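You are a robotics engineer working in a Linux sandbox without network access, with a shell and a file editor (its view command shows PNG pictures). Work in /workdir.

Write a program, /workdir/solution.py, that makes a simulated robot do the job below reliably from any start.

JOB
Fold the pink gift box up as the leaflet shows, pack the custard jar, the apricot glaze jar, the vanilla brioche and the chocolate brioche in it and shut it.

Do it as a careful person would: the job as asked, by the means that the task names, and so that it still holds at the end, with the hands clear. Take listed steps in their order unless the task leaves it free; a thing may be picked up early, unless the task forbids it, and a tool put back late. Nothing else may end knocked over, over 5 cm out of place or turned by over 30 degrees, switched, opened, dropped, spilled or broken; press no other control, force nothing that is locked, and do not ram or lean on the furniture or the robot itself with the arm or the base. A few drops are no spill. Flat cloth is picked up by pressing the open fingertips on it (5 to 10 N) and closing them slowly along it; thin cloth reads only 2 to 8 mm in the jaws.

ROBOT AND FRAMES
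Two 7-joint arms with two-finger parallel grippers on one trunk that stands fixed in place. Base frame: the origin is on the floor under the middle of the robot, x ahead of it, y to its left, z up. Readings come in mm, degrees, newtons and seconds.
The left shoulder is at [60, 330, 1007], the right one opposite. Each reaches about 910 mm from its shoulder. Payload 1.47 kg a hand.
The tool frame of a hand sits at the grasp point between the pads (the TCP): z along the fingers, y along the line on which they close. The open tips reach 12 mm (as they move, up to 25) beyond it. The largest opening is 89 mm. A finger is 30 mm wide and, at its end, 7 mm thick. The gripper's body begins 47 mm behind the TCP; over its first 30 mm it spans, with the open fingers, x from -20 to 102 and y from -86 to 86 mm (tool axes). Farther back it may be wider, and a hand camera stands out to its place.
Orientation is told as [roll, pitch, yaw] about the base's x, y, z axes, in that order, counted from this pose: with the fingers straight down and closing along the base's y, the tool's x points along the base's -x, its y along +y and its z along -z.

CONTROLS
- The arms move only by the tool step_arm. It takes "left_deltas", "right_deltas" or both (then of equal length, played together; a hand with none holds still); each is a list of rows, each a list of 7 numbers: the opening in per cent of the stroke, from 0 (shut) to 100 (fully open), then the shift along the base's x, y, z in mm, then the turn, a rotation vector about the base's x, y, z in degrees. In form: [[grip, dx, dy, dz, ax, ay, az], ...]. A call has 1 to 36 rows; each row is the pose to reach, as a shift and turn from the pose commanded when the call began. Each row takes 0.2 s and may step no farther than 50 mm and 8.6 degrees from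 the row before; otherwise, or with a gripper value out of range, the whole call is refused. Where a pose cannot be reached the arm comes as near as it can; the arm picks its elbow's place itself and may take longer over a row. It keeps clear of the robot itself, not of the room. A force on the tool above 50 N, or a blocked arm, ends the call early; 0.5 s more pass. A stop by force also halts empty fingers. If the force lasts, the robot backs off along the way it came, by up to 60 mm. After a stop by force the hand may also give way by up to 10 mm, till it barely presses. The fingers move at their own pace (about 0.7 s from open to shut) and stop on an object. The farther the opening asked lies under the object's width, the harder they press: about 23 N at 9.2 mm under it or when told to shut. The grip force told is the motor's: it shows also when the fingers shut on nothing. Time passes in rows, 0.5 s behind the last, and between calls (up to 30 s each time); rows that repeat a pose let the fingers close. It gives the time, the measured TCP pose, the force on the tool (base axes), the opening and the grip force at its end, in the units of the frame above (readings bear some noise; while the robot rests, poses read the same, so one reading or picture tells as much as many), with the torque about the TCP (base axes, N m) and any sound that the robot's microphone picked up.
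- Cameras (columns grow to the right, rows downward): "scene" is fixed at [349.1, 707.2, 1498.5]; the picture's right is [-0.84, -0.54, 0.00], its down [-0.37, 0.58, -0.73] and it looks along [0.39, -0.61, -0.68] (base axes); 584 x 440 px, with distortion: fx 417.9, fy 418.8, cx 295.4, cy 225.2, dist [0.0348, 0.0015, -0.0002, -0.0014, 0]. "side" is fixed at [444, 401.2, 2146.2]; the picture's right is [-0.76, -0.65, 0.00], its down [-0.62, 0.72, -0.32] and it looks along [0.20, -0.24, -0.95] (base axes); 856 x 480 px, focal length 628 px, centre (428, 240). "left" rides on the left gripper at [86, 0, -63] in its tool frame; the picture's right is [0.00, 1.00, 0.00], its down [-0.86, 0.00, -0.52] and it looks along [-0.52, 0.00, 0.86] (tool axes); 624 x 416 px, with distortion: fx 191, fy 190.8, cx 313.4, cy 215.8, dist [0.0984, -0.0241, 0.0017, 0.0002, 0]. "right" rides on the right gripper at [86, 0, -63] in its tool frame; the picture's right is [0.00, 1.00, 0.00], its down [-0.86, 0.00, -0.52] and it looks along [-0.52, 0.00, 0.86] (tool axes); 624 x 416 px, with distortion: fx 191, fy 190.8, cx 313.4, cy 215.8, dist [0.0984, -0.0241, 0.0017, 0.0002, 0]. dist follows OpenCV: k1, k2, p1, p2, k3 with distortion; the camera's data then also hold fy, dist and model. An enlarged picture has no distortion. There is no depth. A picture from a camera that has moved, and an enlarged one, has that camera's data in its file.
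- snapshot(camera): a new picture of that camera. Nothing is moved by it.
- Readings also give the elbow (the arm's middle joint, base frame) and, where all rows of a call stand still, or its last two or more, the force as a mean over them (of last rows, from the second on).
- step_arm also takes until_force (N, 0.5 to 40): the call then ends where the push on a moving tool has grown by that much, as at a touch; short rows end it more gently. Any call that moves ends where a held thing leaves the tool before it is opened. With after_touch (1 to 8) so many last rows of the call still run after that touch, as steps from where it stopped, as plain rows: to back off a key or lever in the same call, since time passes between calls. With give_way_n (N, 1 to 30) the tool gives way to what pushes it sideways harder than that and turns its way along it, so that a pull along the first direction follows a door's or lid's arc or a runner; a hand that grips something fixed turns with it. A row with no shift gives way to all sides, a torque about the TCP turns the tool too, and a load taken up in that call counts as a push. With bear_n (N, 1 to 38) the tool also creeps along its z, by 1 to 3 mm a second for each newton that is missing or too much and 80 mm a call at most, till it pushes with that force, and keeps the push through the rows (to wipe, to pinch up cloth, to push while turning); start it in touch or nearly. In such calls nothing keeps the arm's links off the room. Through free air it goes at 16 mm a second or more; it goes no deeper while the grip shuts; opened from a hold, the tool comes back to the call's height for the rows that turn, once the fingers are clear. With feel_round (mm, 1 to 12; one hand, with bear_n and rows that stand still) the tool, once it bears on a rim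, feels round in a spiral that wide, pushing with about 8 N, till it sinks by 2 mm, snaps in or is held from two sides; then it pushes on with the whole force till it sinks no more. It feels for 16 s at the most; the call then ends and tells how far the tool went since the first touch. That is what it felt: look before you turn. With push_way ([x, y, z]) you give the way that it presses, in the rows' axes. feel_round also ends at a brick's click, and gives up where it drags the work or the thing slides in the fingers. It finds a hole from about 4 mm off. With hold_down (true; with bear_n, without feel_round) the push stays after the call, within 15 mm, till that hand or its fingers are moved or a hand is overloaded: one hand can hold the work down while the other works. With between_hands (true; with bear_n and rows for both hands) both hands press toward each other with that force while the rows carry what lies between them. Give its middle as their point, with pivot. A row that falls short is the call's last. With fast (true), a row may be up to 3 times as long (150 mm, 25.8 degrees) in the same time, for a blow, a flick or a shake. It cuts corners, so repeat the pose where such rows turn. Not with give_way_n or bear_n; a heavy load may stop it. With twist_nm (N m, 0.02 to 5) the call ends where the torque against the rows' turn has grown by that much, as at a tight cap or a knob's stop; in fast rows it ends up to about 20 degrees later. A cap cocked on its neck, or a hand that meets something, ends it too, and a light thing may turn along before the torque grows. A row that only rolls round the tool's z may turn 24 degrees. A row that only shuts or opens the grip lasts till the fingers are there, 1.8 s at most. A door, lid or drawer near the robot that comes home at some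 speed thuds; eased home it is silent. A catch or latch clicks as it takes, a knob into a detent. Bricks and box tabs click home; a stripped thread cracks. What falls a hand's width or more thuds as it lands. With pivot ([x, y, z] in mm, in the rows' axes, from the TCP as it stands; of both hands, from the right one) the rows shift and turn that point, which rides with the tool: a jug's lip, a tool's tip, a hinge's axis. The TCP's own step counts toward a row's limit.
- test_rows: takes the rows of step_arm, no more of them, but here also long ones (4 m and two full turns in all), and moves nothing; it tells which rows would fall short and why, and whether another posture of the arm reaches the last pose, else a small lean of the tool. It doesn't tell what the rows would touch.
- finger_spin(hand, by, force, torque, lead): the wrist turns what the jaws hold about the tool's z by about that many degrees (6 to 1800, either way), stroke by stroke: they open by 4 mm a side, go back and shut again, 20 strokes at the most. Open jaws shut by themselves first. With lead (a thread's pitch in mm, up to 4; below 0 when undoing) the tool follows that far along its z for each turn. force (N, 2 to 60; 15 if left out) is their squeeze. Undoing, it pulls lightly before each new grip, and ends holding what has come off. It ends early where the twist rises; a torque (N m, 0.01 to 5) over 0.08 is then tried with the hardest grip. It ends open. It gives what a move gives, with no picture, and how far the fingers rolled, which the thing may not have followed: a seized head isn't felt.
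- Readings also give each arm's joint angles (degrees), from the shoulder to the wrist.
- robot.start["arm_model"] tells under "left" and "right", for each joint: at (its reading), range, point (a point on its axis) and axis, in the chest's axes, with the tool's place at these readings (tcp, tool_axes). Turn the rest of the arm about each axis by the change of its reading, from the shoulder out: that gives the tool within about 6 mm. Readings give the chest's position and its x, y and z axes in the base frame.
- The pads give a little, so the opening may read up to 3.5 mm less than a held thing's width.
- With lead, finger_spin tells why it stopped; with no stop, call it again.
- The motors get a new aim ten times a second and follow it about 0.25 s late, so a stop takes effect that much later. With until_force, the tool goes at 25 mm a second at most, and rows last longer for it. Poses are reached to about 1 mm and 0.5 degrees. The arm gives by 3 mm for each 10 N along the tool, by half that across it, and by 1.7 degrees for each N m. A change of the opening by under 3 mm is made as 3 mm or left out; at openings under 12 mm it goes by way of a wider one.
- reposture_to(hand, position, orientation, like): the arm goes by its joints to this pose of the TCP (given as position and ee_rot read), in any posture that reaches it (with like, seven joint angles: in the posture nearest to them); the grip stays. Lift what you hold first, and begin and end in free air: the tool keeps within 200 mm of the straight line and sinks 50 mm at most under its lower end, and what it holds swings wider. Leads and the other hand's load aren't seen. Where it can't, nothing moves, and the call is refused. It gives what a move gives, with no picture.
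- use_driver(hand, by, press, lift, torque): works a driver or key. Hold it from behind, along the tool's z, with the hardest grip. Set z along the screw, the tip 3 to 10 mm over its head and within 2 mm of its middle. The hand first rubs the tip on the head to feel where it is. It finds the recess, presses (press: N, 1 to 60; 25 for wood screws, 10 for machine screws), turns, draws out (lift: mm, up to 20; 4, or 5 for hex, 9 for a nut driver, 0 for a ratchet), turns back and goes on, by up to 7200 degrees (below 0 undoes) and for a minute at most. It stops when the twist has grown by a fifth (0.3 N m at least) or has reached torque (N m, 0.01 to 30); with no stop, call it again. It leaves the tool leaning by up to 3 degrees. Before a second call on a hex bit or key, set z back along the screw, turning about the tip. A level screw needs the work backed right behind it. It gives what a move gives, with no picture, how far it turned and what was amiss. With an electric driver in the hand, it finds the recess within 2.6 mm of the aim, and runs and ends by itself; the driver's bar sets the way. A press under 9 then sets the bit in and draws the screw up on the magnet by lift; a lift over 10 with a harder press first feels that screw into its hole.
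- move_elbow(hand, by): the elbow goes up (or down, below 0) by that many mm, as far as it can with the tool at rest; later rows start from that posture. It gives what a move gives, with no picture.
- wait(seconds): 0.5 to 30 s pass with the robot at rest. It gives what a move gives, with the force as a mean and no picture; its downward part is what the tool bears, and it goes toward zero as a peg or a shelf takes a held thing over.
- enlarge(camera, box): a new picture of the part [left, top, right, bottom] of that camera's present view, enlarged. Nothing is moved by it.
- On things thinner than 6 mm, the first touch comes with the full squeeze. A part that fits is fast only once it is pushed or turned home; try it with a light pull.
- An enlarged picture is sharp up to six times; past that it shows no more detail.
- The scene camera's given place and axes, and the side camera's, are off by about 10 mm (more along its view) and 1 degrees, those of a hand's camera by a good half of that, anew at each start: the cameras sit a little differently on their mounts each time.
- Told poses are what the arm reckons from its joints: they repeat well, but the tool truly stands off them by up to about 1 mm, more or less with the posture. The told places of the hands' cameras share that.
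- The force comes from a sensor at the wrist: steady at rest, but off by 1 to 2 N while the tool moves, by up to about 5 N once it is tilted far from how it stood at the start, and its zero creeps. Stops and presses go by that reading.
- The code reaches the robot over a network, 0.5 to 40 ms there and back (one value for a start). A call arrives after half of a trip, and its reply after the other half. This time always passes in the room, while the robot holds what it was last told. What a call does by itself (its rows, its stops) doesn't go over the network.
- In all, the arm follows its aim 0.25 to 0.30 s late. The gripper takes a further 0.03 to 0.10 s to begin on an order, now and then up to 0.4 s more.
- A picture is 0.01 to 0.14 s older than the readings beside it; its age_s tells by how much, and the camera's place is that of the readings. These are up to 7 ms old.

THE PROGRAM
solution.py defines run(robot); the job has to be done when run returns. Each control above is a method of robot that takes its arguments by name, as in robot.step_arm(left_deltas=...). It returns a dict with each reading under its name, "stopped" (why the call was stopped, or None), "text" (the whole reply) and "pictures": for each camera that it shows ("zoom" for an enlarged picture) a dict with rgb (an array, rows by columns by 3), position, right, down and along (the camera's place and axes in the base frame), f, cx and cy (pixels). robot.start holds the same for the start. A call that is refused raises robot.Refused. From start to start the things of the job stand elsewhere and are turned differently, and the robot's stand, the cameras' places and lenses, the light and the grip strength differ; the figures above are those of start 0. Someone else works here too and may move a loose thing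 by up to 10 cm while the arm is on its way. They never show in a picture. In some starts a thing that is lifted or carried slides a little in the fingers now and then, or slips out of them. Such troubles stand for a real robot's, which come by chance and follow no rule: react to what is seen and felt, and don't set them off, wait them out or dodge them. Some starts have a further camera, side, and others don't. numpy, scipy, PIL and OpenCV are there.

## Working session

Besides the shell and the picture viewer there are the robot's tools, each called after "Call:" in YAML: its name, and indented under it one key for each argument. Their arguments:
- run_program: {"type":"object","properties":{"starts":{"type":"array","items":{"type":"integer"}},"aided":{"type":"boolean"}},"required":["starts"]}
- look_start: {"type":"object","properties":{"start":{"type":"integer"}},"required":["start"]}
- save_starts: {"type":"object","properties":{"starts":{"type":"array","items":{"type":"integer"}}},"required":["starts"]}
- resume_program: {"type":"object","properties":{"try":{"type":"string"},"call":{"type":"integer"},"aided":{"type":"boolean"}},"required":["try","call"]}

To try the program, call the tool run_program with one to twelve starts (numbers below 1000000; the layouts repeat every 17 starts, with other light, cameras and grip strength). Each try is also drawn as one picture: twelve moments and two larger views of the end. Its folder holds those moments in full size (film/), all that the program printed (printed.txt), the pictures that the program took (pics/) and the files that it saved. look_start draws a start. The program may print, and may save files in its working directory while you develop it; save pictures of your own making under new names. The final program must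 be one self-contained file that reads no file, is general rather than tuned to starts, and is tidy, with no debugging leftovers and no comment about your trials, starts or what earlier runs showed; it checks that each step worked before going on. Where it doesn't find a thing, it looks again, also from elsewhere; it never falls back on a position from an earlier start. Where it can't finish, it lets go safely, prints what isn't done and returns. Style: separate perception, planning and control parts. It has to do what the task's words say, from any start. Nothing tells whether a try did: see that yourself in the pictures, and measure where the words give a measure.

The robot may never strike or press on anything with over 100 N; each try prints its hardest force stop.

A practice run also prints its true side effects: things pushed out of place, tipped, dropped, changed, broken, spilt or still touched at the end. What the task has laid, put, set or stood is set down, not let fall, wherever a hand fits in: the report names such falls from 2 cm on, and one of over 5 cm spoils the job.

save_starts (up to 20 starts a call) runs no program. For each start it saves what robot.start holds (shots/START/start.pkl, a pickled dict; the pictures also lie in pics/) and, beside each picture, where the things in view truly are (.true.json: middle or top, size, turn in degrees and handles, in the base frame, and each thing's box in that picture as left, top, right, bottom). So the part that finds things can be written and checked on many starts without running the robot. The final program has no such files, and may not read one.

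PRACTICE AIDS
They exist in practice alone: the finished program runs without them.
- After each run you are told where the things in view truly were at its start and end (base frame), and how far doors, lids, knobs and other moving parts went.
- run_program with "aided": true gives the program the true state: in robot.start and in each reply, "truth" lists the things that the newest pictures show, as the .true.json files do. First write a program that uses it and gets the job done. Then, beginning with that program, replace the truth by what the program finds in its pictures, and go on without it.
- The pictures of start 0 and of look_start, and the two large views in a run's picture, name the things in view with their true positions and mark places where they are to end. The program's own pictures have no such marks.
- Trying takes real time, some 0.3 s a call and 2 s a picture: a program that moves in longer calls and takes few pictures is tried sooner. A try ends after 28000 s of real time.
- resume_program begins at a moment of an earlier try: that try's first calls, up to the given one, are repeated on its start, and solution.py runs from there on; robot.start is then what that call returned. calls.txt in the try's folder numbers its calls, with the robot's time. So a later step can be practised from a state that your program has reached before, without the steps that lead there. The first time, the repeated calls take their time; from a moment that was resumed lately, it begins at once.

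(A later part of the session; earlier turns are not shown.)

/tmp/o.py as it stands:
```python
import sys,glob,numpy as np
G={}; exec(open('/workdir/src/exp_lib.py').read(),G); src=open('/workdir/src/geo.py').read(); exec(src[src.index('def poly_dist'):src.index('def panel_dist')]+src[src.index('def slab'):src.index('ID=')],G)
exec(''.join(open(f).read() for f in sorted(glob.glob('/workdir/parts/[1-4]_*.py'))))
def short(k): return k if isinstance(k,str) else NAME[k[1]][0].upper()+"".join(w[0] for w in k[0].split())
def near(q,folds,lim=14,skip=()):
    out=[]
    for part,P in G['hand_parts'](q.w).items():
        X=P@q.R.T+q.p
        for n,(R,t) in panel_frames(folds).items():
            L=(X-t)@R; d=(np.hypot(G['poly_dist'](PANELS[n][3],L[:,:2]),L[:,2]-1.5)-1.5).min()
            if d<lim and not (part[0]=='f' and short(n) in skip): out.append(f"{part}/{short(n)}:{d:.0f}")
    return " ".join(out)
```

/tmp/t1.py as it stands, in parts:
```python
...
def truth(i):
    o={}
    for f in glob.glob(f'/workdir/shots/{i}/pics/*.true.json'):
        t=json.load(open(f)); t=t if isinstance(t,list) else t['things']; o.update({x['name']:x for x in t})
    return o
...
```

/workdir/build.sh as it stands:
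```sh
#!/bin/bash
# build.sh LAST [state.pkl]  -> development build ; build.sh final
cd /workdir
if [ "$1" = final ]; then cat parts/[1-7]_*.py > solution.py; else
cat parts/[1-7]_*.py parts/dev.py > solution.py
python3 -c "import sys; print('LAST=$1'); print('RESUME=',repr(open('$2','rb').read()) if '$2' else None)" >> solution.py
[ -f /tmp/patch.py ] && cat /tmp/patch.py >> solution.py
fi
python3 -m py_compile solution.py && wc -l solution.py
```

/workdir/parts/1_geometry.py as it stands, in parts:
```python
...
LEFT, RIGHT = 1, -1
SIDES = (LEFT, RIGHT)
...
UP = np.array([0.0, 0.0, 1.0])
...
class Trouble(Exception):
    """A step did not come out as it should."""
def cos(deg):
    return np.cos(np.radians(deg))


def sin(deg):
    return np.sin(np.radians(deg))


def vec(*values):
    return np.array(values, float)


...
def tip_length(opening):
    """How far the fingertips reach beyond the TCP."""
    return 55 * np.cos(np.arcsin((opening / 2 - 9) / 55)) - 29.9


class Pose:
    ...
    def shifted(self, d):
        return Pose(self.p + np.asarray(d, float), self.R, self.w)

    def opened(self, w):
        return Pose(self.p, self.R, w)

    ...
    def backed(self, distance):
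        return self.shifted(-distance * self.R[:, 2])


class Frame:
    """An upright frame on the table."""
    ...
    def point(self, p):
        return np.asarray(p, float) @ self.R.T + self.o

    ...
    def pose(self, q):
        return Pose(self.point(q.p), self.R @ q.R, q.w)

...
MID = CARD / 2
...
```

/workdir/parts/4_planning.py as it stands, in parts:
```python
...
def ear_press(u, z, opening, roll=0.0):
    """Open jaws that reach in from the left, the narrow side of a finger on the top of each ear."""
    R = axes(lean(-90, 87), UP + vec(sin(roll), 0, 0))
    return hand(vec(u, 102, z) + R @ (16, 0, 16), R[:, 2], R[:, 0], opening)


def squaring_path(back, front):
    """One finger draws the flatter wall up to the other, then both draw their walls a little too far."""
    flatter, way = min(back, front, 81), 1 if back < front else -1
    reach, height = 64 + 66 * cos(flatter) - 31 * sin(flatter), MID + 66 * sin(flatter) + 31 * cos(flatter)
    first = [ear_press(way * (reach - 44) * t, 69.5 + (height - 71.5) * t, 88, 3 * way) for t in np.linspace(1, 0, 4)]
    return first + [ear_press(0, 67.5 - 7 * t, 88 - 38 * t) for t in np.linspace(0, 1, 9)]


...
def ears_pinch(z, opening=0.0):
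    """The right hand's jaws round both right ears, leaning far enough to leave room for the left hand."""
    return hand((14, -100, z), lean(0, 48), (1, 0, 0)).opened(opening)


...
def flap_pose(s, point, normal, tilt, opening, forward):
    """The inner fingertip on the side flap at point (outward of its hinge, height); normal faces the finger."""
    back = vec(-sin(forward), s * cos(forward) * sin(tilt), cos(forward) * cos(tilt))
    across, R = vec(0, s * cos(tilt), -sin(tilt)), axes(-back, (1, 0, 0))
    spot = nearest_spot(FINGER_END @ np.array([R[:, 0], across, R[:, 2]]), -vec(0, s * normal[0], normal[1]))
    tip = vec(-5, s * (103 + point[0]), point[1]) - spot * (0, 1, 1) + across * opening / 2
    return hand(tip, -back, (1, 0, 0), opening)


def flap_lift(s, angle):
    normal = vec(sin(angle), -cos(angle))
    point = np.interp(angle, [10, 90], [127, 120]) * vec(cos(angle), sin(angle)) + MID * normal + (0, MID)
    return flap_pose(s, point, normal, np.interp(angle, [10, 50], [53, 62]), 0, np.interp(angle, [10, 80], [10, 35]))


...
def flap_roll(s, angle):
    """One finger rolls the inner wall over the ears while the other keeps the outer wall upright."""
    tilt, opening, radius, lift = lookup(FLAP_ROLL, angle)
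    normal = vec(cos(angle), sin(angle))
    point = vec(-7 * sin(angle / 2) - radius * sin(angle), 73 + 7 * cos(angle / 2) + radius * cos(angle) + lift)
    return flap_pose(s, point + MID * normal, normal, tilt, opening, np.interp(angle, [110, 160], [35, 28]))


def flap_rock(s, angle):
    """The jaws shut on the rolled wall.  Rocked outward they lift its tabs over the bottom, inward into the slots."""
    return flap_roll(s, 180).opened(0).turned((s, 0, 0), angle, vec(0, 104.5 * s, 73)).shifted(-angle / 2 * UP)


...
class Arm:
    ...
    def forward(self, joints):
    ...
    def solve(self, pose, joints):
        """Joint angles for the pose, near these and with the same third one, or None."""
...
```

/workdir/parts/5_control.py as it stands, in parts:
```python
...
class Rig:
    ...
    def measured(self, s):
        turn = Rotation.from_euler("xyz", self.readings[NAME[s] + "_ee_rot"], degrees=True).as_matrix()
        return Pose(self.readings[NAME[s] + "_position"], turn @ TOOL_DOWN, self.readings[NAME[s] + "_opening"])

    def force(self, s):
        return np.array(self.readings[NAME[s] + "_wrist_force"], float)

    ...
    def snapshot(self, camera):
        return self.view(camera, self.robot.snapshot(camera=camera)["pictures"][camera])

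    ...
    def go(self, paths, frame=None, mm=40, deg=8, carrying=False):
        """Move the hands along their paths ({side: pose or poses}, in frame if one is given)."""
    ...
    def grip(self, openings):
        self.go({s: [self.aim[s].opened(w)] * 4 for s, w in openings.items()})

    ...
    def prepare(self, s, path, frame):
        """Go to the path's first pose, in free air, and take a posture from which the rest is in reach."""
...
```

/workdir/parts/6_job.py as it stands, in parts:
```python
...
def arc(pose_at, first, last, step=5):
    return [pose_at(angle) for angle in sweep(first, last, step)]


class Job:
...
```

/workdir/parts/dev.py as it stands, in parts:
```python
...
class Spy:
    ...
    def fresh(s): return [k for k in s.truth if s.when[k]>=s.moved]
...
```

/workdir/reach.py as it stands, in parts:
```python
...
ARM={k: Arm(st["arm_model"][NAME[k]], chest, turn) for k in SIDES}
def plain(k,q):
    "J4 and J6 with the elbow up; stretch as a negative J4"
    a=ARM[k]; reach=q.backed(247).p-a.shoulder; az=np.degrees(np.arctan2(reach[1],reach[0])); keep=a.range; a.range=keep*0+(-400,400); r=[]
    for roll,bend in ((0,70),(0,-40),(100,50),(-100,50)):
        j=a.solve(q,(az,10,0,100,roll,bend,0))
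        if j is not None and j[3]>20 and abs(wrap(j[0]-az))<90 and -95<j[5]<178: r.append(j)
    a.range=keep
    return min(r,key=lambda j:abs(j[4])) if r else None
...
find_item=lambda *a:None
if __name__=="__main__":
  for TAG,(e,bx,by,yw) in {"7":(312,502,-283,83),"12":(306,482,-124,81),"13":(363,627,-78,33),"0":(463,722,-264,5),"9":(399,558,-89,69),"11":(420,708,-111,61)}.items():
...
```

```bash
cd /workdir; grep -n "" runs/076_start8/calls.txt | sed -n '186,226p' | awk '{printf "%s %s %s; ",$1,$2,$4}'; echo;  grep "==" runs/076_start{1,4,8,12}/printed.txt | grep "5 done"
```

```text
186:186 440.7 step_arm; 187:187 442.8 step_arm; 188:188 442.8 test_rows; 189:189 445.4 step_arm; 190:190 445.4 test_rows; 191:191 447.4 step_arm; 192:192 448.9 step_arm; 193:193 454.7 step_arm; 194:194 456.7 step_arm; 195:195 457.8 step_arm; 196:196 459.5 step_arm; 197:197 461.7 step_arm; 198:198 462.4 step_arm; 199:199 466.1 step_arm; 200:200 466.1 test_rows; 201:201 467.7 step_arm; 202:202 469.1 step_arm; 203:203 470.6 step_arm; 204:204 474.2 step_arm; 205:205 483.1 step_arm; 206:206 484.1 step_arm; 207:207 488.9 step_arm; 208:208 493.6 step_arm; 209:209 498.6 step_arm; 210:210 504.1 step_arm; 211:211 505.7 step_arm; 212:212 507.0 step_arm; 213:213 508.2 step_arm; 214:214 510.9 step_arm; 215:215 512.1 step_arm; 216:216 513.6 step_arm; 217:217 515.2 step_arm; 218:218 519.3 step_arm; 219:219 523.9 reposture_to; 220:220 523.9 snapshot; 221:221 523.9 snapshot; 222:222 524.0 enlarge; 
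runs/076_start1/printed.txt:== 5 done: folding the right ears resume 182 t=423
runs/076_start4/printed.txt:== 5 done: folding the right ears resume 180 t=423
runs/076_start8/printed.txt:== 5 done: folding the right ears resume 170 t=412
runs/076_start12/printed.txt:== 5 done: folding the right ears resume 156 t=387
```

```bash
cd /workdir; cat > /tmp/patch.py <<'E'
FILM=(15,36,(0,70,50),120,["box","front","back",("outer",1),("top",1),("inner",1),("front ear",1),("back ear",1)],"left","right")
E
./build.sh 6 runs/076_start8/state5.pkl
```

```text
1923 solution.py
```

Call:
resume_program:
  try: "076_start8"
  call: 170
  aided: true

```text
start 8: the program ran to its end; ended at 525 s after 95 calls; force stops 0; side effects: none; picture: runs/077_start8/film.png
truly, at the start (base frame, mm): pink gift box middle [523.0, 218.0, 741.0], turned -128.0 degrees; custard jar middle [641.0, -337.0, 774.0], turned -53.0 degrees; pink gift box inside top [526.0, 215.0, 743.0], turned -128.0 degrees; apricot glaze jar middle [658.0, -211.0, 774.0], turned -53.0 degrees; vanilla brioche middle [587.0, -266.0, 774.0], turned 127.0 degrees; chocolate brioche middle [713.0, -282.0, 774.0], turned 127.0 degrees; pink gift box right outer wall middle [437.0, 108.0, 741.0], turned to 0.0 degrees (shut 90.0, open 0.0); pink gift box right wall top middle [414.0, 77.0, 741.0], turned to 0.0 degrees (shut 90.0, open 0.0); pink gift box right front ear middle [366.0, 176.0, 741.0], turned to -0.0 degrees (shut 90.0, open 0.0); pink gift box right inner wall middle [390.0, 47.0, 741.0], turned to 0.0 degrees (shut 90.0, open 0.0); pink gift box right back ear middle [521.0, 56.0, 741.0], turned to 0.0 degrees (shut 90.0, open 0.0); pink gift box front wall middle [444.0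, 279.0, 741.0], turned to 0.0 degrees (shut 90.0, open 0.0); pink gift box back wall middle [601.0, 157.0, 741.0], turned to -0.0 degrees (shut 90.0, open 0.0); small serving board middle [650.0, -274.0, 746.0], turned -53.0 degrees; pink gift box right lid wing middle [606.0, 3.0, 741.0], turned to 0.0 degrees (shut 90.0, open 0.0); pink gift box lid middle [679.0, 97.0, 741.0], turned to 0.0 degrees (shut 90.0, open 0.0)
truly, at the end (base frame, mm): pink gift box middle [590.0, 121.0, 741.0], turned -90.0 degrees; custard jar middle [641.0, -337.0, 774.0], turned -53.0 degrees; pink gift box inside top [594.0, 121.0, 743.0], turned -90.0 degrees; apricot glaze jar middle [658.0, -211.0, 774.0], turned -53.0 degrees; vanilla brioche middle [587.0, -266.0, 774.0], turned 127.0 degrees; chocolate brioche middle [713.0, -282.0, 774.0], turned 127.0 degrees; pink gift box tuck flap middle [695.0, 121.0, 966.0], turned to -0.0 degrees (shut 90.0, open 0.0); pink gift box left inner wall middle [590.0, 236.0, 817.0], turned to 71.8 degrees (shut 90.0, open 0.0); pink gift box left lid wing middle [680.0, 240.0, 873.0], turned to -5.1 degrees (shut 90.0, open 0.0); pink gift box right lid wing middle [679.0, 3.0, 873.0], turned to 0.0 degrees (shut 90.0, open 0.0); pink gift box left wall top middle [590.0, 269.0, 801.0], turned to 35.3 degrees (shut 90.0, open 0.0); pink gift box right front ear middle [550.0, 18.0, 780.0], turned to 83.8 degrees (shut 90.0, open 0.0); pink gift box left front ear middle [549.0, 223.0, 780.0], turned to 84.1 degrees (shut 90.0, open 0.0); pink gift box lid middle [678.0, 121.0, 873.0], turned to -0.3 degrees (shut 90.0, open 0.0); pink gift box left outer wall middle [590.0, 246.0, 769.0], turned to 51.4 degrees (shut 90.0, open 0.0);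 pink gift box left back ear middle [632.0, 225.0, 780.0], turned to 82.4 degrees (shut 90.0, open 0.0)
truly, parts that move: pink gift box right outer wall turns from 90 (shut) to 0 (open) degrees: 0 at the start, 0 to 13.8 on the way, 0.6 at the end; pink gift box right wall top turns from 90 (shut) to 0 (open) degrees: 0 at the start, 0 to 0.2 on the way, 0.2 at the end; pink gift box right front ear turns from 90 (shut) to 0 (open) degrees: -0 at the start, -2.1 to 142.1 on the way, 83.8 at the end; pink gift box right inner wall turns from 90 (shut) to 0 (open) degrees: 0 at the start, 0 to 0 on the way, 0 at the end; pink gift box right back ear turns from 90 (shut) to 0 (open) degrees: 0 at the start, -1.2 to 138.9 on the way, 82.4 at the end; pink gift box front wall turns from 90 (shut) to 0 (open) degrees: 0 at the start, -4.6 to 135.5 on the way, 81 at the end; pink gift box back wall turns from 90 (shut) to 0 (open) degrees: -0 at the start, -0.9 to 138.7 on the way, 80 at the end; pink gift box right lid wing turns from 90 (shut) to 0 (open) degrees: 0 at the start, 0 to 0 on the way, 0 at the end
588,116,0 front=90 back=81 Lt=0 Li=0 [0 1 0] [ 0 -1  0] 0 3 821.2 796.5 [-17  32 -15 111  66  77 -64] [  -2   38   40  116 -125   36  142]
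   f24 step L1552 box588,116,0 front=90 Lo=0 Lt=0 Li=0 [0 0 0] [ 0 -1  0] 0 3 788.5 796.6 [-13  35 -12 113  71  71 -66] [  -3   38   40  116 -126   36  143]
   f25 step L1553 box590,121,0 front=90 back=81 Lo=16 Lt=8 Li=7 [ 0  0 -1] [ 0 -2  4] 0 3 788.2 796.8 [-13  35 -12 113  71  71 -66] [   6   39   38  112 -109   45  123]
   f26 step L1554 box590,121,0 Lo=86 Lt=6 Li=6 Lfe=89 Lbe=89 [0 1 0] [ 1 -1  4] 0 3 868.9 796.6 [ -6  12  -3 138 105  57 -76] [   6   39   38  112 -109   46  122]
   f27 step L1560 box590,121,0 front=90 Lo=90 Lt=63 Li=104 Lfe=90 Lbe=92 [-2  3 11] [ 0 -2  3] 27 3 799.3 796.3 [  44   34  -20  105  151  -25 -129] [   6   39   38  112 -109   46  122]
   f28 step L1560 box590,121,0 front=90 Lo=90 Lt=64 Li=113 Lfe=90 Lbe=91 [0 1 9] [ 0 -2  3] 20 3 797.4 796.1 [  44   34  -20  106  151  -23 -129] [   6   39   38  112 -109   46  122]
   f29 step L1564 box590,119,0 front=90 Lo=90 Lt=61 Li=119 Lfe=90 Lbe=90 [0 2 7] [-2 -3  4] 16 3 796.5 795.9 [  42   34  -18  106  150  -23 -128] [   6   39   38  112 -109   45  122]
   f30 step L1564 box590,119,0 front=90 Lo=90 Lt=61 Li=118 Lfe=90 Lbe=90 [0 1 6] [-1 -3  3] 16 3 796.4 795.8 [  41   33  -18  107  148  -23 -126] [   6   39   38  112 -109   45  122]
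   f31 step L1564 box590,120,0 front=90 Lo=90 Lt=62 Li=118 Lfe=90 Lbe=90 [1 1 7] [-1 -3  2] 17 3 795.6 795.7 [  41   34  -17  107  146  -24 -124] [   6   39   38  112 -109   45  122]
   f32 step L1564 box591,120,0 front=90 Lo=90 Lt=62 Li=118 Lfe=90 Lbe=90 [1 2 7] [ 0 -3  2] 18 3 794.6 795.5 [  45   35  -22  106  152  -24 -129] [   6   39   38  112 -109   45  122]
   f33 step L1565 box591,122,0 front=90 Lo=90 Lt=58 Li=115 Lfe=90 Lbe=90 [ 0 -1  0] [0 0 2] 30 3 790.5 795.5 [  47   37  -23  105  151  -25 -128] [   6   40   38  112 -109   46  122]
   f34 step L1566 box589,123,1 front=90 Lo=52 Lt=34 Li=72 Lfe=87 [0 0 0] [0 0 2] 30 3 867.8 795.5 [  44   21  -19  112  149  -31 -131] [   6   39   38  112 -109   45  122]
   f35 step L1567 box589,121,1 Lo=51 Lt=37 Li=76 Lfe=87 Lbe=82 [0 0 0] [-1 -1  2] 0 3 849.8 795.4 [  35   22  -15  113  152  -15 -133] [   6   39   38  112 -109   45  122]
  see #96 box 596.9,120.0,0.3 ag0.71/585 err(6.9,-1.0,0.3) lid=-11/-0 (Lfe=90/84) (Lbe=90/82) Lo=53/51 Lt=52/35 (Li=90/72) (Rfe=90/84)
Trouble in folding the left wall: the left wall is not locked
   TROUBLE at call 96 lines [1597, 1582, 1304]
```

```bash
cd /workdir; cut -c1-150 runs/077_start8/printed.txt | head -12; ls runs/077_start8/pics | grep -v json | tr '\n' ' '; python3 - <<'E'
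exec(open('/tmp/o.py').read())
for q in squaring_path(69,83): print(np.round(q.backed(-tip_length(q.w)).p,1),round(q.w))
E
```

```text
  see #17 box 585.4,120.6,0.3 ag0.87/630 err(-0.6,-1.4,0.3) front=84/81 back=69 lid=-2/-0
   f15 step L1529 box586,122,0 front=81 back=68 Lo=0 Lt=0 Lfe=84 Lbe=82 [0 1 7] [ 0 -1 -1] 88 45 831.8 861.0 [ -17   51    3   96   75   94 -145] [  2
   f16 step L1530 box590,122,0 front=92 Lo=0 Lt=0 Lfe=86 Lbe=83 [-2 -1  9] [ 0 -1 -1] 50 45 822.4 861.1 [ -19   51    3   97   73   95 -149] [  2  28 
   f17 step L1531 box590,122,0 front=90 Lo=0 Lt=0 Lfe=85 Lbe=82 [-1  1  3] [ 0 -1 -1] 56 45 823.6 861.0 [ -19   51    3   97   73   95 -149] [  2  28 
   f18 step L1532 box590,122,0 front=90 Lo=0 Lt=0 Lfe=85 Lbe=82 [-1  1  3] [ 0 -1 -1] 56 45 823.6 797.5 [ -19   51    3   97   73   95 -149] [   6   3
   f19 step L1533 box590,121,0 front=90 Lo=0 Lt=0 Lfe=85 Lbe=82 [0 1 3] [ 0  0 -1] 56 3 823.6 797.2 [ -19   51    3   97   73   95 -149] [   6   39   
   f20 step L1535 box589,120,0 front=90 back=81 Lbe=81 [0 0 0] [ 0 -1 -1] 56 3 881.1 797.2 [ -25   46    1   95   69  102 -144] [   6   39   39  112 -
   f21 step L1536 box589,120,0 front=90 back=81 Lbe=81 [0 0 0] [-1 -2  4] 56 3 880.3 797.2 [ -25   46    1   95   69  102 -144] [   6   39   39  112 -
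   f22 step L1549 box589,121,0 front=90 back=81 Li=0 [0 0 0] [-1 -2  3] 0 3 930.9 797.1 [-17  19 -16 111  60  82 -52] [   6   39   38  112 -109   46  
   f23 step L1551 box588,116,0 front=90 back=81 Lt=0 Li=0 [0 1 0] [ 0 -1  0] 0 3 821.2 796.5 [-17  32 -15 111  66  77 -64] [  -2   38   40  116 -125  
   f24 step L1552 box588,116,0 front=90 Lo=0 Lt=0 Li=0 [0 0 0] [ 0 -1  0] 0 3 788.5 796.6 [-13  35 -12 113  71  71 -66] [  -3   38   40  116 -126   36
   f25 step L1553 box590,121,0 front=90 back=81 Lo=16 Lt=8 Li=7 [ 0  0 -1] [ 0 -2  4] 0 3 788.2 796.8 [-13  35 -12 113  71  71 -66] [   6   39   38  1
206_zoom.png 207_scene.png 220_left.png 221_right.png 222_zoom.png 231_zoom.png 232_left.png 234_zoom.png 235_left.png 237_zoom.png 238_left.png 240_zoom.png 241_left.png 243_zoom.png 244_left.png 246_zoom.png 247_left.png 249_zoom.png 250_left.png 253_zoom.png 254_left.png 257_zoom.png 258_left.png 260_zoom.png 261_left.png 263_zoom.png 264_left.png 266_zoom.png 267_left.png 269_zoom.png 270_left.png 272_zoom.png 273_left.png 275_zoom.png 276_left.png 279_zoom.png 280_left.png 282_zoom.png 283_left.png 285_zoom.png 286_left.png 288_zoom.png 289_left.png 291_zoom.png 292_left.png 294_zoom.png 295_left.png 303_left.png 304_right.png 305_zoom.png [15.5 85.2 87.3] 88
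[10.6 85.2 86.4] 88
[ 5.7 85.2 85.5] 88
[ 0.8 85.2 84.6] 88
[ 0.  85.2 82.6] 88
[ 0.  85.2 81.8] 83
[ 0.  85.2 80.9] 78
[ 0.  85.2 80. ] 74
[ 0.  85.2 79.1] 69
[ 0.  85.2 78.3] 64
[ 0.  85.2 77.4] 60
[ 0.  85.2 76.5] 55
[ 0.  85.2 75.6] 50
```

```bash
cd /workdir; cat > /tmp/patch.py <<'E'
def show(self,tag):
    sp=self.rig.robot
    for cam in ("right","left","scene"):
        if all(n in sp.fresh() for n in ("front","back","box")): break
        sp.snapshot(camera=cam)
    print("  ",tag,*[f"{n}={sp.truth[n]['now']:.1f}" for n in ("front","back") if n in sp.fresh()],sp.truth["box"]["centre"],sp.truth["box"].get("tilt"),np.round(self.rig.force(LEFT),1),np.round(self.rig.readings["left_ft_torque"],2),round(self.rig.measured(LEFT).w,1),round(self.rig.measured(LEFT).p[2],1))
def square_walls(self):
    rig, frame = self.rig, self.box.frame
    path, over = squaring_path(self.box["back"], self.box["front"]), ears_pinch(105, 45).shifted((-30, 0, 0))
    above, eased = path[0].shifted(15 * UP), path[-1].opened(path[-1].w + 6)
    rig.prepare(LEFT, [above.backed(70).shifted(45 * UP), above, eased], frame)
    rig.prepare(RIGHT, [over.shifted((-10, 0, 70)), ears_pinch(41, 45)], frame)
    rig.go({LEFT: [above.backed(40), above], RIGHT: over}, frame)
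    rig.go({LEFT: path[0]}, frame, mm=3); show(self,"on")
    for i in (1,2,3,4,6,8,10,12):
        rig.go({LEFT: [path[i-1]]*2*(i>4)+[path[i]]*2}, frame); show(self,i)
    rig.grip({LEFT: eased.w}); show(self,"eased")
    raise Trouble("stop")
Job.square_walls=square_walls
E
./build.sh 6 runs/076_start8/state5.pkl
```

```text
1941 solution.py
```

Call:
resume_program:
  try: "076_start8"
  call: 170
  aided: true

```text
start 8: the program ran to its end; ended at 458 s after 38 calls; force stops 0; side effects: giftbox left front ear is still touched; giftbox left back ear is still touched; picture: runs/078_start8/film.png
truly, at the start (base frame, mm): pink gift box middle [523.0, 218.0, 741.0], turned -128.0 degrees; custard jar middle [641.0, -337.0, 774.0], turned -53.0 degrees; pink gift box inside top [526.0, 215.0, 743.0], turned -128.0 degrees; apricot glaze jar middle [658.0, -211.0, 774.0], turned -53.0 degrees; vanilla brioche middle [587.0, -266.0, 774.0], turned 127.0 degrees; chocolate brioche middle [713.0, -282.0, 774.0], turned 127.0 degrees; pink gift box right outer wall middle [437.0, 108.0, 741.0], turned to 0.0 degrees (shut 90.0, open 0.0); pink gift box right wall top middle [414.0, 77.0, 741.0], turned to 0.0 degrees (shut 90.0, open 0.0); pink gift box right front ear middle [366.0, 176.0, 741.0], turned to -0.0 degrees (shut 90.0, open 0.0); pink gift box right inner wall middle [390.0, 47.0, 741.0], turned to 0.0 degrees (shut 90.0, open 0.0); pink gift box right back ear middle [521.0, 56.0, 741.0], turned to 0.0 degrees (shut 90.0, open 0.0); pink gift box front wall middle [444.0, 279.0, 741.0], turned to 0.0 degrees (shut 90.0, open 0.0); pink gift box back wall middle [601.0, 157.0, 741.0], turned to -0.0 degrees (shut 90.0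, open 0.0); small serving board middle [650.0, -274.0, 746.0], turned -53.0 degrees; pink gift box right lid wing middle [606.0, 3.0, 741.0], turned to 0.0 degrees (shut 90.0, open 0.0); pink gift box lid middle [679.0, 97.0, 741.0], turned to 0.0 degrees (shut 90.0, open 0.0)
truly, at the end (base frame, mm): pink gift box middle [591.0, 123.0, 741.0], turned -91.0 degrees; custard jar middle [641.0, -337.0, 774.0], turned -53.0 degrees; pink gift box inside top [595.0, 123.0, 743.0], turned -91.0 degrees; apricot glaze jar middle [658.0, -211.0, 774.0], turned -53.0 degrees; vanilla brioche middle [587.0, -266.0, 774.0], turned 127.0 degrees; chocolate brioche middle [713.0, -282.0, 774.0], turned 127.0 degrees; pink gift box left front ear middle [556.0, 226.0, 776.0], turned to 85.0 degrees (shut 90.0, open 0.0); pink gift box left back ear middle [634.0, 226.0, 781.0], turned to 81.7 degrees (shut 90.0, open 0.0); pink gift box right front ear middle [554.0, 20.0, 776.0], turned to 83.7 degrees (shut 90.0, open 0.0); pink gift box left outer wall middle [592.0, 262.0, 742.0], turned to 0.0 degrees (shut 90.0, open 0.0); pink gift box left lid wing middle [684.0, 240.0, 872.0], turned to -5.1 degrees (shut 90.0, open 0.0); pink gift box left wall top middle [592.0, 301.0, 742.0], turned to 0.1 degrees (shut 90.0, open 0.0); pink gift box right back ear middle [632.0, 19.0, 781.0], turned to 82.3 degrees (shut 90.0, open 0.0); pink gift box front wall middle [526.0, 123.0, 777.0], turned to 89.1 degrees (shut 90.0, open 0.0); pink gift box right lid wing middle [680.0, 3.0, 873.0], turned to 0.0 degrees (shut 90.0, open 0.0); pink gift box right outer wall middle [589.0, -16.0, 742.0], turned to 0.0 degrees (shut 90.0, open 0.0)
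truly, parts that move: pink gift box right outer wall turns from 90 (shut) to 0 (open) degrees: 0 at the start, 0 to 0.1 on the way, 0 at the end; pink gift box right wall top turns from 90 (shut) to 0 (open) degrees: 0 at the start, 0 to 0.1 on the way, 0.1 at the end; pink gift box right front ear turns from 90 (shut) to 0 (open) degrees: -0 at the start, -0 to 83.7 on the way, 83.7 at the end; pink gift box right inner wall turns from 90 (shut) to 0 (open) degrees: 0 at the start, 0 to 0 on the way, 0 at the end; pink gift box right back ear turns from 90 (shut) to 0 (open) degrees: 0 at the start, 0 to 82.3 on the way, 82.3 at the end; pink gift box front wall turns from 90 (shut) to 0 (open) degrees: 0 at the start, 0 to 92.1 on the way, 89.1 at the end; pink gift box back wall turns from 90 (shut) to 0 (open) degrees: -0 at the start, -0 to 91.1 on the way, 91.1 at the end; pink gift box right lid wing turns from 90 (shut) to 0 (open) degrees: 0 at the start, 0 to 0 on the way, 0 at the end
  see #17 box 585.6,121.1,0.1 ag0.89/619 err(-1.4,-1.9,0.1) front=83/81 back=69 lid=-2/-0
   on front=81.0 back=67.3 [587.0, 123.0, 742.0] 0 [-0.7  1.2  7.2] [ 0.03 -0.32  0.05] 88.4 832.0
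   1 front=80.9 back=70.5 [587.0, 123.0, 742.0] 0 [-0.6  0.9  7.8] [ 0.04 -0.34  0.  ] 88.4 831.4
   2 front=80.9 back=74.6 [587.0, 123.0, 742.0] 0 [-1.3  0.8  7.6] [ 0.02 -0.33  0.03] 88.0 830.4
   3 front=80.9 back=78.7 [587.0, 123.0, 742.0] 0 [-1.6  0.8  6.8] [ 0.02 -0.28  0.03] 88.0 829.3
   4 front=81.3 back=78.5 [587.0, 123.0, 741.0] 0 [-1.1  0.8  8. ] [ 0.04 -0.21  0.  ] 88.0 827.1
   6 front=85.1 back=83.1 [587.0, 123.0, 741.0] 0 [-1.2  0.   7.4] [ 0.01 -0.14 -0.06] 77.6 825.7
   8 front=89.2 back=87.1 [587.0, 123.0, 741.0] 0 [-2.5  1.   7.8] [ 0.01 -0.12  0.05] 68.0 824.3
   10 front=92.1 back=91.1 [587.0, 123.0, 741.0] 0 [-2.   0.7  8.2] [-0.06  0.11 -0.02] 58.9 822.7
   12 front=92.1 [591.0, 123.0, 742.0] 0 [-2.1 -0.3 10.9] [-0.09  0.35  0.03] 49.7 822.3
   eased front=89.1 [591.0, 123.0, 741.0] 0 [-0.5  0.4  2.5] [-0.06  0.    0.01] 56.0 823.7
Trouble in folding the left wall: stop
   TROUBLE at call 39 lines [1593, 1940]
```

```bash
cd /workdir; python3 - <<'E'
p=open('parts/4_planning.py').read()
p=p.replace("reach, height = 64 + 66 * cos(flatter) - 31 * sin(flatter), MID + 66 * sin(flatter) + 31 * cos(flatter)","reach, height = 64 + 66 * cos(flatter) - 29 * sin(flatter), MID + 66 * sin(flatter) + 29 * cos(flatter)")
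p=p.replace("ear_press(0, 67.5 - 7 * t, 88 - 38 * t) for t in np.linspace(0, 1, 9)","ear_press(0, 67.5 - 6 * t, 88 - 31 * t) for t in np.linspace(0, 1, 8)")
open('parts/4_planning.py','w').write(p)
j=open('parts/6_job.py').read()
j=j.replace("path[-1].opened(path[-1].w + 6)","path[-1].opened(path[-1].w + 5)")
open('parts/6_job.py','w').write(j)
E
cat > /tmp/sk.py <<'E'
import sys; sys.argv=['x']
exec(open('/workdir/reach.py').read().split('if __name__')[0])
def skel(k,j):
    p,R,P,D=ARM[k].forward(np.array(j,float)); 
    # common-normal points of joints 5,6,7
    def cl(i,m):
        a,b,u,v=P[i],P[m],D[i],D[m]; n=np.cross(u,v); t=np.cross(b-a,v)@n/(n@n); return a+t*u
    w=cl(4,5); f=cl(6,5); e=cl(4,3)
    return dict(fore=(e,w),off=(w,f),hand=(f,p-60*R[:,2])),D
def sd(a,b):
    A=np.linspace(*a,30);B=np.linspace(*b,30); return np.linalg.norm(A[:,None]-B,axis=2).min()
def rep(jl,jr):
    (L,DL),(R,DR)=skel(1,jl),skel(-1,jr)
    return " ".join(f"{a}-{b}:{sd(L[a],R[b]):.0f}" for a in L for b in R if sd(L[a],R[b])<215)
E
python3 - <<'E'
exec(open('/tmp/sk.py').read())
jl,jr=[44,34,-20,105,151,-25,-129],[6,39,38,112,-109,46,122]
for k,j in ((1,jl),(-1,jr)):
    S,D=skel(k,j); print({a:np.round(b).tolist() for a,b in S.items()},np.round(D[5],2))
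print(rep(jl,jr))
for x,y in ((585,120),(570,194),(563,233),(556,260),(546,297)):
    f=Frame(x,y,740,0); l=plain(1,f.pose(flap_roll(1,160))); r=plain(-1,f.pose(ears_pinch(38))); print(y,np.round(l),np.round(r),rep(l,r))
E
cat > /tmp/patch.py <<'E'
FILM=(15,36,(0,70,50),120,["box","front","back",("top",1),("inner",1)],"left","right")
E
./build.sh 6 runs/076_start1/state5.pkl
```

```text
{'fore': [[266.0, 166.0, 1274.0], [494.0, 103.0, 1027.0]], 'off': [[494.0, 103.0, 1027.0], [452.0, 165.0, 1016.0]], 'hand': [[452.0, 165.0, 1016.0], [541.0, 198.0, 855.0]]} [-0.68 -0.54 -0.49]
{'fore': [[333.0, -251.0, 1250.0], [425.0, -44.0, 993.0]], 'off': [[425.0, -44.0, 993.0], [399.0, 20.0, 962.0]], 'hand': [[399.0, 20.0, 962.0], [539.0, 19.0, 839.0]]} [-0.56 -0.54 -0.63]
fore-fore:166 fore-off:142 fore-hand:139 off-fore:166 off-off:142 off-hand:139 hand-fore:212 hand-off:164 hand-hand:164
120 [ 14.  19.   0. 130. -71.  18.  77.] [ 53.  48.   0.  98.  90. -37. -48.] fore-fore:200 fore-off:200 off-fore:151 off-off:150 off-hand:160 hand-fore:150 hand-off:149 hand-hand:160
194 [  3.  15.   0. 135. -82.  12.  79.] [ 46.  38.   0. 102. -87.  32. 121.] off-fore:210 off-off:160 off-hand:160 hand-fore:210 hand-off:160 hand-hand:160
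233 [ -3.  14.   0. 136. -88.   9.  79.] [ 49.  42.   0.  96. -81.  35. 118.] off-fore:213 off-off:160 off-hand:160 hand-fore:213 hand-off:160 hand-hand:160
260 [ 16.  20.   0. 134.  90. -18. -81.] [ 52.  45.   0.  92. -78.  37. 115.] fore-fore:140 fore-off:87 fore-hand:86 off-fore:140 off-off:87 off-hand:86 hand-fore:215 hand-off:160 hand-hand:159
297 [ 10.  17.   0. 143.  68. -16. -64.] [ 55.  49.   0.  85. -73.  40. 112.] fore-fore:150 fore-off:85 fore-hand:85 off-fore:150 off-off:85 off-hand:85 hand-off:160 hand-hand:160
1923 solution.py
```

Call:
resume_program:
  try: "076_start1"
  call: 182
  aided: true

```text
start 1: the program ran to its end; ended at 495 s after 63 calls; force stops 0; side effects: giftbox right front ear is still touched; giftbox right back ear is still touched; giftbox left side is still touched; giftbox left inner is still touched; picture: runs/079_start1/film.png
truly, at the start (base frame, mm): pink gift box middle [588.0, 241.0, 741.0], turned -142.0 degrees; custard jar middle [520.0, -201.0, 774.0], turned -140.0 degrees; pink gift box inside top [591.0, 238.0, 743.0], turned -142.0 degrees; apricot glaze jar middle [647.0, -213.0, 774.0], turned -140.0 degrees; vanilla brioche middle [589.0, -144.0, 774.0], turned 40.0 degrees; chocolate brioche middle [577.0, -271.0, 774.0], turned 40.0 degrees; pink gift box right wall top middle [447.0, 132.0, 741.0], turned to 0.0 degrees (shut 90.0, open 0.0); pink gift box right outer wall middle [478.0, 156.0, 741.0], turned to 0.0 degrees (shut 90.0, open 0.0); pink gift box right inner wall middle [417.0, 109.0, 741.0], turned to 0.0 degrees (shut 90.0, open 0.0); pink gift box right front ear middle [427.0, 240.0, 741.0], turned to -0.0 degrees (shut 90.0, open 0.0); pink gift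 box right back ear middle [546.0, 84.0, 741.0], turned to 0.0 degrees (shut 90.0, open 0.0); pink gift box front wall middle [528.0, 319.0, 741.0], turned to 0.0 degrees (shut 90.0, open 0.0); pink gift box back wall middle [649.0, 162.0, 741.0], turned to -0.0 degrees (shut 90.0, open 0.0); pink gift box right lid wing middle [615.0, 11.0, 741.0], turned to 0.0 degrees (shut 90.0, open 0.0); small serving board middle [583.0, -207.0, 746.0], turned -140.0 degrees; pink gift box lid middle [709.0, 84.0, 741.0], turned to 0.0 degrees (shut 90.0, open 0.0)
truly, at the end (base frame, mm): pink gift box middle [571.0, 194.0, 742.0], turned -90.0 degrees; custard jar middle [520.0, -201.0, 774.0], turned -140.0 degrees; pink gift box inside top [575.0, 194.0, 743.0], turned -90.0 degrees; apricot glaze jar middle [647.0, -213.0, 774.0], turned -140.0 degrees; vanilla brioche middle [589.0, -144.0, 774.0], turned 40.0 degrees; chocolate brioche middle [577.0, -271.0, 774.0], turned 40.0 degrees; pink gift box left wall top middle [571.0, 294.0, 812.0], turned to 99.4 degrees (shut 90.0, open 0.0); pink gift box left inner wall middle [571.0, 268.0, 784.0], turned to 40.7 degrees (shut 90.0, open 0.0); pink gift box right front ear middle [536.0, 95.0, 776.0], turned to 90.5 degrees (shut 90.0, open 0.0); pink gift box left outer wall middle [571.0, 297.0, 777.0], turned to 90.3 degrees (shut 90.0, open 0.0); pink gift box left front ear middle [535.0, 294.0, 776.0], turned to 90.0 degrees (shut 90.0, open 0.0); pink gift box right back ear middle [607.0, 95.0, 776.0], turned to 90.5 degrees (shut 90.0, open 0.0); pink gift box left back ear middle [606.0, 294.0, 776.0], turned to 90.0 degrees (shut 90.0, open 0.0); pink gift box right outer wall middle [572.0, 55.0, 742.0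], turned to 0.6 degrees (shut 90.0, open 0.0); pink gift box right wall top middle [572.0, 16.0, 742.0], turned to 0.4 degrees (shut 90.0, open 0.0); pink gift box front wall middle [507.0, 194.0, 777.0], turned to 89.4 degrees (shut 90.0, open 0.0)
truly, parts that move: pink gift box right wall top turns from 90 (shut) to 0 (open) degrees: 0 at the start, 0 to 0.4 on the way, 0.4 at the end; pink gift box right outer wall turns from 90 (shut) to 0 (open) degrees: 0 at the start, 0 to 13.9 on the way, 0.6 at the end; pink gift box right inner wall turns from 90 (shut) to 0 (open) degrees: 0 at the start, 0 to 0.1 on the way, 0.1 at the end; pink gift box right front ear turns from 90 (shut) to 0 (open) degrees: -0 at the start, -0 to 142 on the way, 90.5 at the end; pink gift box right back ear turns from 90 (shut) to 0 (open) degrees: 0 at the start, -1.2 to 139.8 on the way, 90.5 at the end; pink gift box front wall turns from 90 (shut) to 0 (open) degrees: 0 at the start, -4.6 to 133.9 on the way, 89.4 at the end; pink gift box back wall turns from 90 (shut) to 0 (open) degrees: -0 at the start, -0.9 to 137.5 on the way, 89.5 at the end; pink gift box right lid wing turns from 90 (shut) to 0 (open) degrees: 0 at the start, 0 to 0 on the way, 0 at the end
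0.97/688 err(0.3,-1.9,-0.1) front=81/80 back=71 lid=-1/0 (Rfe=80/84)
   f15 step L1528 box571,196,0 front=80 back=70 Lt=-0 [-2  0  1] [ 0 -1  0] 88 44 841.4 860.7 [ -26   52    4   92   67   99 -143] [ 53  27  -5 109 -77  32 114]
   f16 step L1529 box571,196,0 front=80 back=68 Lt=-0 [-2  0  8] [ 0 -1  0] 88 44 830.8 861.0 [ -26   53    5   91   67   98 -144] [ 53  27  -5 109 -77  32 114]
   f17 step L1530 box571,196,0 front=92 back=92 Lt=-0 [-3 -2 10] [ 0 -1  0] 56 44 822.2 861.0 [ -28   53    4   94   66   98 -148] [ 53  27  -5 109 -77  32 114]
   f18 step L1531 box571,196,0 back=89 Lt=-0 [-2 -1  3] [ 0 -1  0] 62 44 823.7 860.9 [ -28   53    4   94   66   98 -148] [ 53  27  -5 109 -77  32 114]
   f19 step L1532 box571,196,0 Lt=-0 [-2  0  4] [ 0 -1  0] 62 44 823.7 798.0 [ -28   53    4   94   66   98 -148] [ 52  38  -7 102 -83  29 120]
   f20 step L1533 box571,195,0 Lt=-0 [-2 -1  4] [0 0 0] 62 3 823.7 796.7 [ -28   53    4   94   66   98 -148] [ 52  38  -7 102 -83  29 120]
   f21 step L1535 box572,194,0 front=90 back=89 [-2  0  1] [ 0  0 -1] 62 3 880.7 796.7 [ -33   50    3   88   62  107 -142] [ 52  38  -7 102 -83  29 120]
   f22 step L1536 box572,194,0 front=90 back=89 [-2  0  0] [-2 -1  4] 62 3 881.0 796.6 [ -34   50    3   88   62  107 -142] [ 52  38  -7 102 -83  29 121]
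   f23 step L1549 box572,195,0 front=90 back=89 [-1  0  1] [ 0 -1  3] 0 3 930.9 796.8 [-26  25 -16 102  56  90 -54] [ 52  39  -8 102 -84  29 121]
   f24 step L1551 box572,190,0 front=90 back=89 Lt=-0 Li=0 [-1  0  0] [0 0 0] 0 3 820.7 796.5 [-26  37 -16 103  60  83 -64] [  49   36  -10  105 -109   18  153]
   f25 step L1552 box571,190,0 front=90 Lt=-0 Li=0 [-1  0  1] [ 0 -1  0] 0 3 788.1 796.4 [-22  38 -12 106  64  77 -66] [  49   36  -10  105 -109   18  153]
   f26 step L1553 box573,195,0 front=90 back=90 Lt=8 Li=7 [-1  0  0] [ 1 -1  3] 0 3 787.9 796.5 [-22  38 -12 106  64  77 -66] [ 52  39  -8 102 -83  29 121]
   f27 step L1554 box571,196,0 Lt=6 Li=6 [-1  1  1] [ 0 -1  4] 0 3 868.9 796.9 [-16  13  -5 136  93  63 -74] [ 52  39  -8 102 -83  29 120]
   f28 step L1560 box571,194,0 front=89 Lt=99 Li=41 [0 2 1] [ 0 -3  1] 39 3 811.4 796.5 [  41   24  -23  121  137  -14 -119] [ 52  39  -8 102 -83  29 121]
   #64 step stopped in row 32 (left hand): the arm was blocked (arm near the other arm); 
Trouble in folding the left wall: stopped in row 32 (left hand): the arm was blocked (arm near the other arm); the commanded pose is now the measured one
   TROUBLE at call 64 lines [1594, 1560, 1199]
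```

```bash
cd /workdir; python3 - <<'E'
exec(open('/tmp/sk.py').read())
a=ARM[1]; a.range=a.range*0+(-400,400)
for x,y in ((585,120),(570,194),(556,260),(546,297),(535,340),(490,120),(490,240)):
    f=Frame(x,y,740,0); r=plain(-1,f.pose(ears_pinch(38)))
    path=[flap_lift(1,22).backed(60).shifted(110*UP),flap_lift(1,22).backed(60)]+arc(lambda t:flap_lift(1,t),22,90,10)+arc(lambda t:flap_roll(1,t),0,180,8)
    for sw in (0,):
        q=f.pose(path[0]); reach=q.backed(247).p-a.shoulder; az=np.degrees(np.arctan2(reach[1],reach[0]))
        j=a.solve(q,(az-sw,10,sw,100,-110,-60,110)); J=[]
        for q in path:
            if j is None: break
            j=a.solve(f.pose(q),j); J.append(j)
        if j is None: print(x,y,sw,"fail",len(J)); continue
        J=np.array(J); print(x,y,sw,J[0].round().astype(int),J[-1].round().astype(int),"min",J.min(0)[3:].round(),"max",J.max(0)[3:].round(),rep(j,r))
E
```

```text
585 120 0 [ -33   50    0   75 -126  -83  134] [  29   33    0  110  125  -28 -106] min [  74. -126.  -83. -107.] max [145. 126. -15. 134.] fore-fore:133 fore-off:115 fore-hand:112 off-fore:133 off-off:115 off-hand:112 hand-fore:154 hand-off:154 hand-hand:168
570 194 0 [ -40   58    0   59 -129  -92  136] [ 22  26   0 123 111 -22 -97] min [  57. -129.  -92.  -98.] max [150. 113. -15. 136.] fore-fore:147 fore-off:106 fore-hand:103 off-fore:147 off-off:106 off-hand:103 hand-off:168 hand-hand:168
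556 260 0 fail 0
546 297 0 fail 0
535 340 0 fail 0
490 120 0 [ -40   35    0  103 -128  -80  119] [ 39  21   0 136 106 -27 -75] min [ 102. -128.  -80.  -77.] max [164. 108. -21. 119.] fore-fore:109 fore-off:92 fore-hand:92 off-fore:109 off-off:92 off-hand:92 hand-fore:173 hand-off:167 hand-hand:168
490 240 0 [ -49   51    0   74 -135  -93  125] [ 20  12   0 154  66 -21 -52] min [  72. -135.  -93.  -55.] max [166.  71. -20. 125.] fore-fore:162 fore-off:99 fore-hand:99 off-fore:162 off-off:99 off-hand:99 hand-off:168 hand-hand:168
```

```bash
cd /workdir; python3 - <<'E'
p=open('parts/4_planning.py').read()
p=p.replace('''    """The inner fingertip on the side flap at point (outward of its hinge, height); normal faces the finger."""
''','''    """The inner fingertip on the side flap at point (outward of its hinge, height); normal faces the finger.

    To keep its camera off the lid the right hand leans forward.  The left one works nearer the front instead,
    as its wrist would meet the other arm.
    """
    u, forward = (-27, 13) if s == LEFT else (-5, forward)
''').replace("tip = vec(-5, s * (103 + point[0]), point[1])","tip = vec(u, s * (103 + point[0]), point[1])")
open('parts/4_planning.py','w').write(p)
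E
python3 - <<'E'
exec(open('/tmp/o.py').read())
F={"front":89.5,"back":89.5,("wing",1):-5,("outer",1):90}
for s in SIDES: F.update({("front ear",s):90,("back ear",s):90})
sk=("Li","Lo","Lt","Lfe","Lbe")
for a in (22,60,90): print("lift",a,near(flap_lift(1,a),{**F,("outer",1):a},12,sk))
for a in (0,30,60,90,120,145,160,180): print(a,near(flap_roll(1,a),{**F,("top",1):a/2,("inner",1):a/2},12,sk))
for a in (-7,3): print("rock",near(flap_rock(1,a).opened(12),{**F,("top",1):90,("inner",1):90},12,sk))
for d in ((-10,0,30),(-30,10,75)): print("off",near(flap_roll(1,180).opened(30).shifted(d),{**F,("top",1):90,("inner",1):90},12))
E
python3 - <<'E'
exec(open('/tmp/sk.py').read())
print("blocked at",rep([41,24,-23,121,137,-14,-119],[52,39,-8,102,-83,29,121]))
a=ARM[1]; a.range=a.range*0+(-400,400)
for x,y in ((585,120),(570,194),(556,260),(546,297),(535,340),(530,120),(530,240)):
    f=Frame(x,y,740,0); r=plain(-1,f.pose(ears_pinch(38)))
    path=[flap_lift(1,22).backed(60).shifted(110*UP),flap_lift(1,22).backed(60)]+arc(lambda t:flap_lift(1,t),22,90,10)+arc(lambda t:flap_roll(1,t),0,180,8)
    j=plain(1,f.pose(path[0])); J=[]
    for q in path:
        if j is None: break
        j=a.solve(f.pose(q),j); J.append(j)
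    if j is None: print(x,y,"fail",len(J)); continue
    J=np.array(J); print(x,y,J[0].round().astype(int),J[-1].round().astype(int),"min",J.min(0)[3:].round(),"max",J.max(0)[3:].round(),rep(j,r))
E
```

```text
lift 22 link/Li:10
lift 60 
lift 90 
0 
30 
60 cam/Lw:7
90 cam/lid:8 cam/Lw:4
120 cam/lid:3 cam/Lw:3
145 link/Lo:10 link/Lt:10 cam/lid:3 cam/Lw:10
160 link/front:10 link/Lfe:5 link/Lo:1 link/Lt:1 link/Li:7 cam/lid:3 cam/Lw:6
180 link/front:10 link/Lfe:7 link/Lo:3 link/Lt:3 link/Li:10 body/front:11 cam/lid:3 cam/Lw:3
rock link/front:12 link/Lfe:5 link/Lo:1 link/Lt:1 link/Li:8 cam/lid:3 cam/Lw:3
rock link/front:9 link/Lfe:4 link/Lo:0 link/Lt:0 link/Li:7 body/front:6 cam/lid:3 cam/Lw:3
off f+/front:6 f+/Lfe:10 f+/Lt:10 f+/Li:6 f-/Lo:10 f-/Lt:10
off 
blocked at fore-fore:168 fore-off:136 fore-hand:136 off-fore:168 off-off:136 off-hand:136 hand-off:173 hand-hand:173
585 120 [-32  17   0 114  54  80 -51] [ 16  19   0 128 -33  28  43] min [114. -33.  21. -64.] max [133.  76.  80.  44.] fore-fore:195 fore-off:195 off-fore:190 off-off:188 off-hand:188 hand-fore:186 hand-off:185 hand-hand:179
570 194 [-40  22   0 105  49  87 -53] [  6  14   0 135 -36  23  37] min [105. -36.  20. -64.] max [138.  68.  87.  38.] fore-off:209 fore-hand:209 off-off:190 off-hand:188 hand-off:190 hand-hand:178
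556 260 fail 0
546 297 fail 0
535 340 fail 0
530 120 [-36   9   0 124  53  81 -54] [ 17  11   0 138 -37  26  49] min [124. -37.  18. -69.] max [144.  77.  81.  49.] fore-fore:215 fore-off:215 off-fore:204 off-off:190 off-hand:188 hand-fore:198 hand-off:190 hand-hand:179
530 240 fail 0
```

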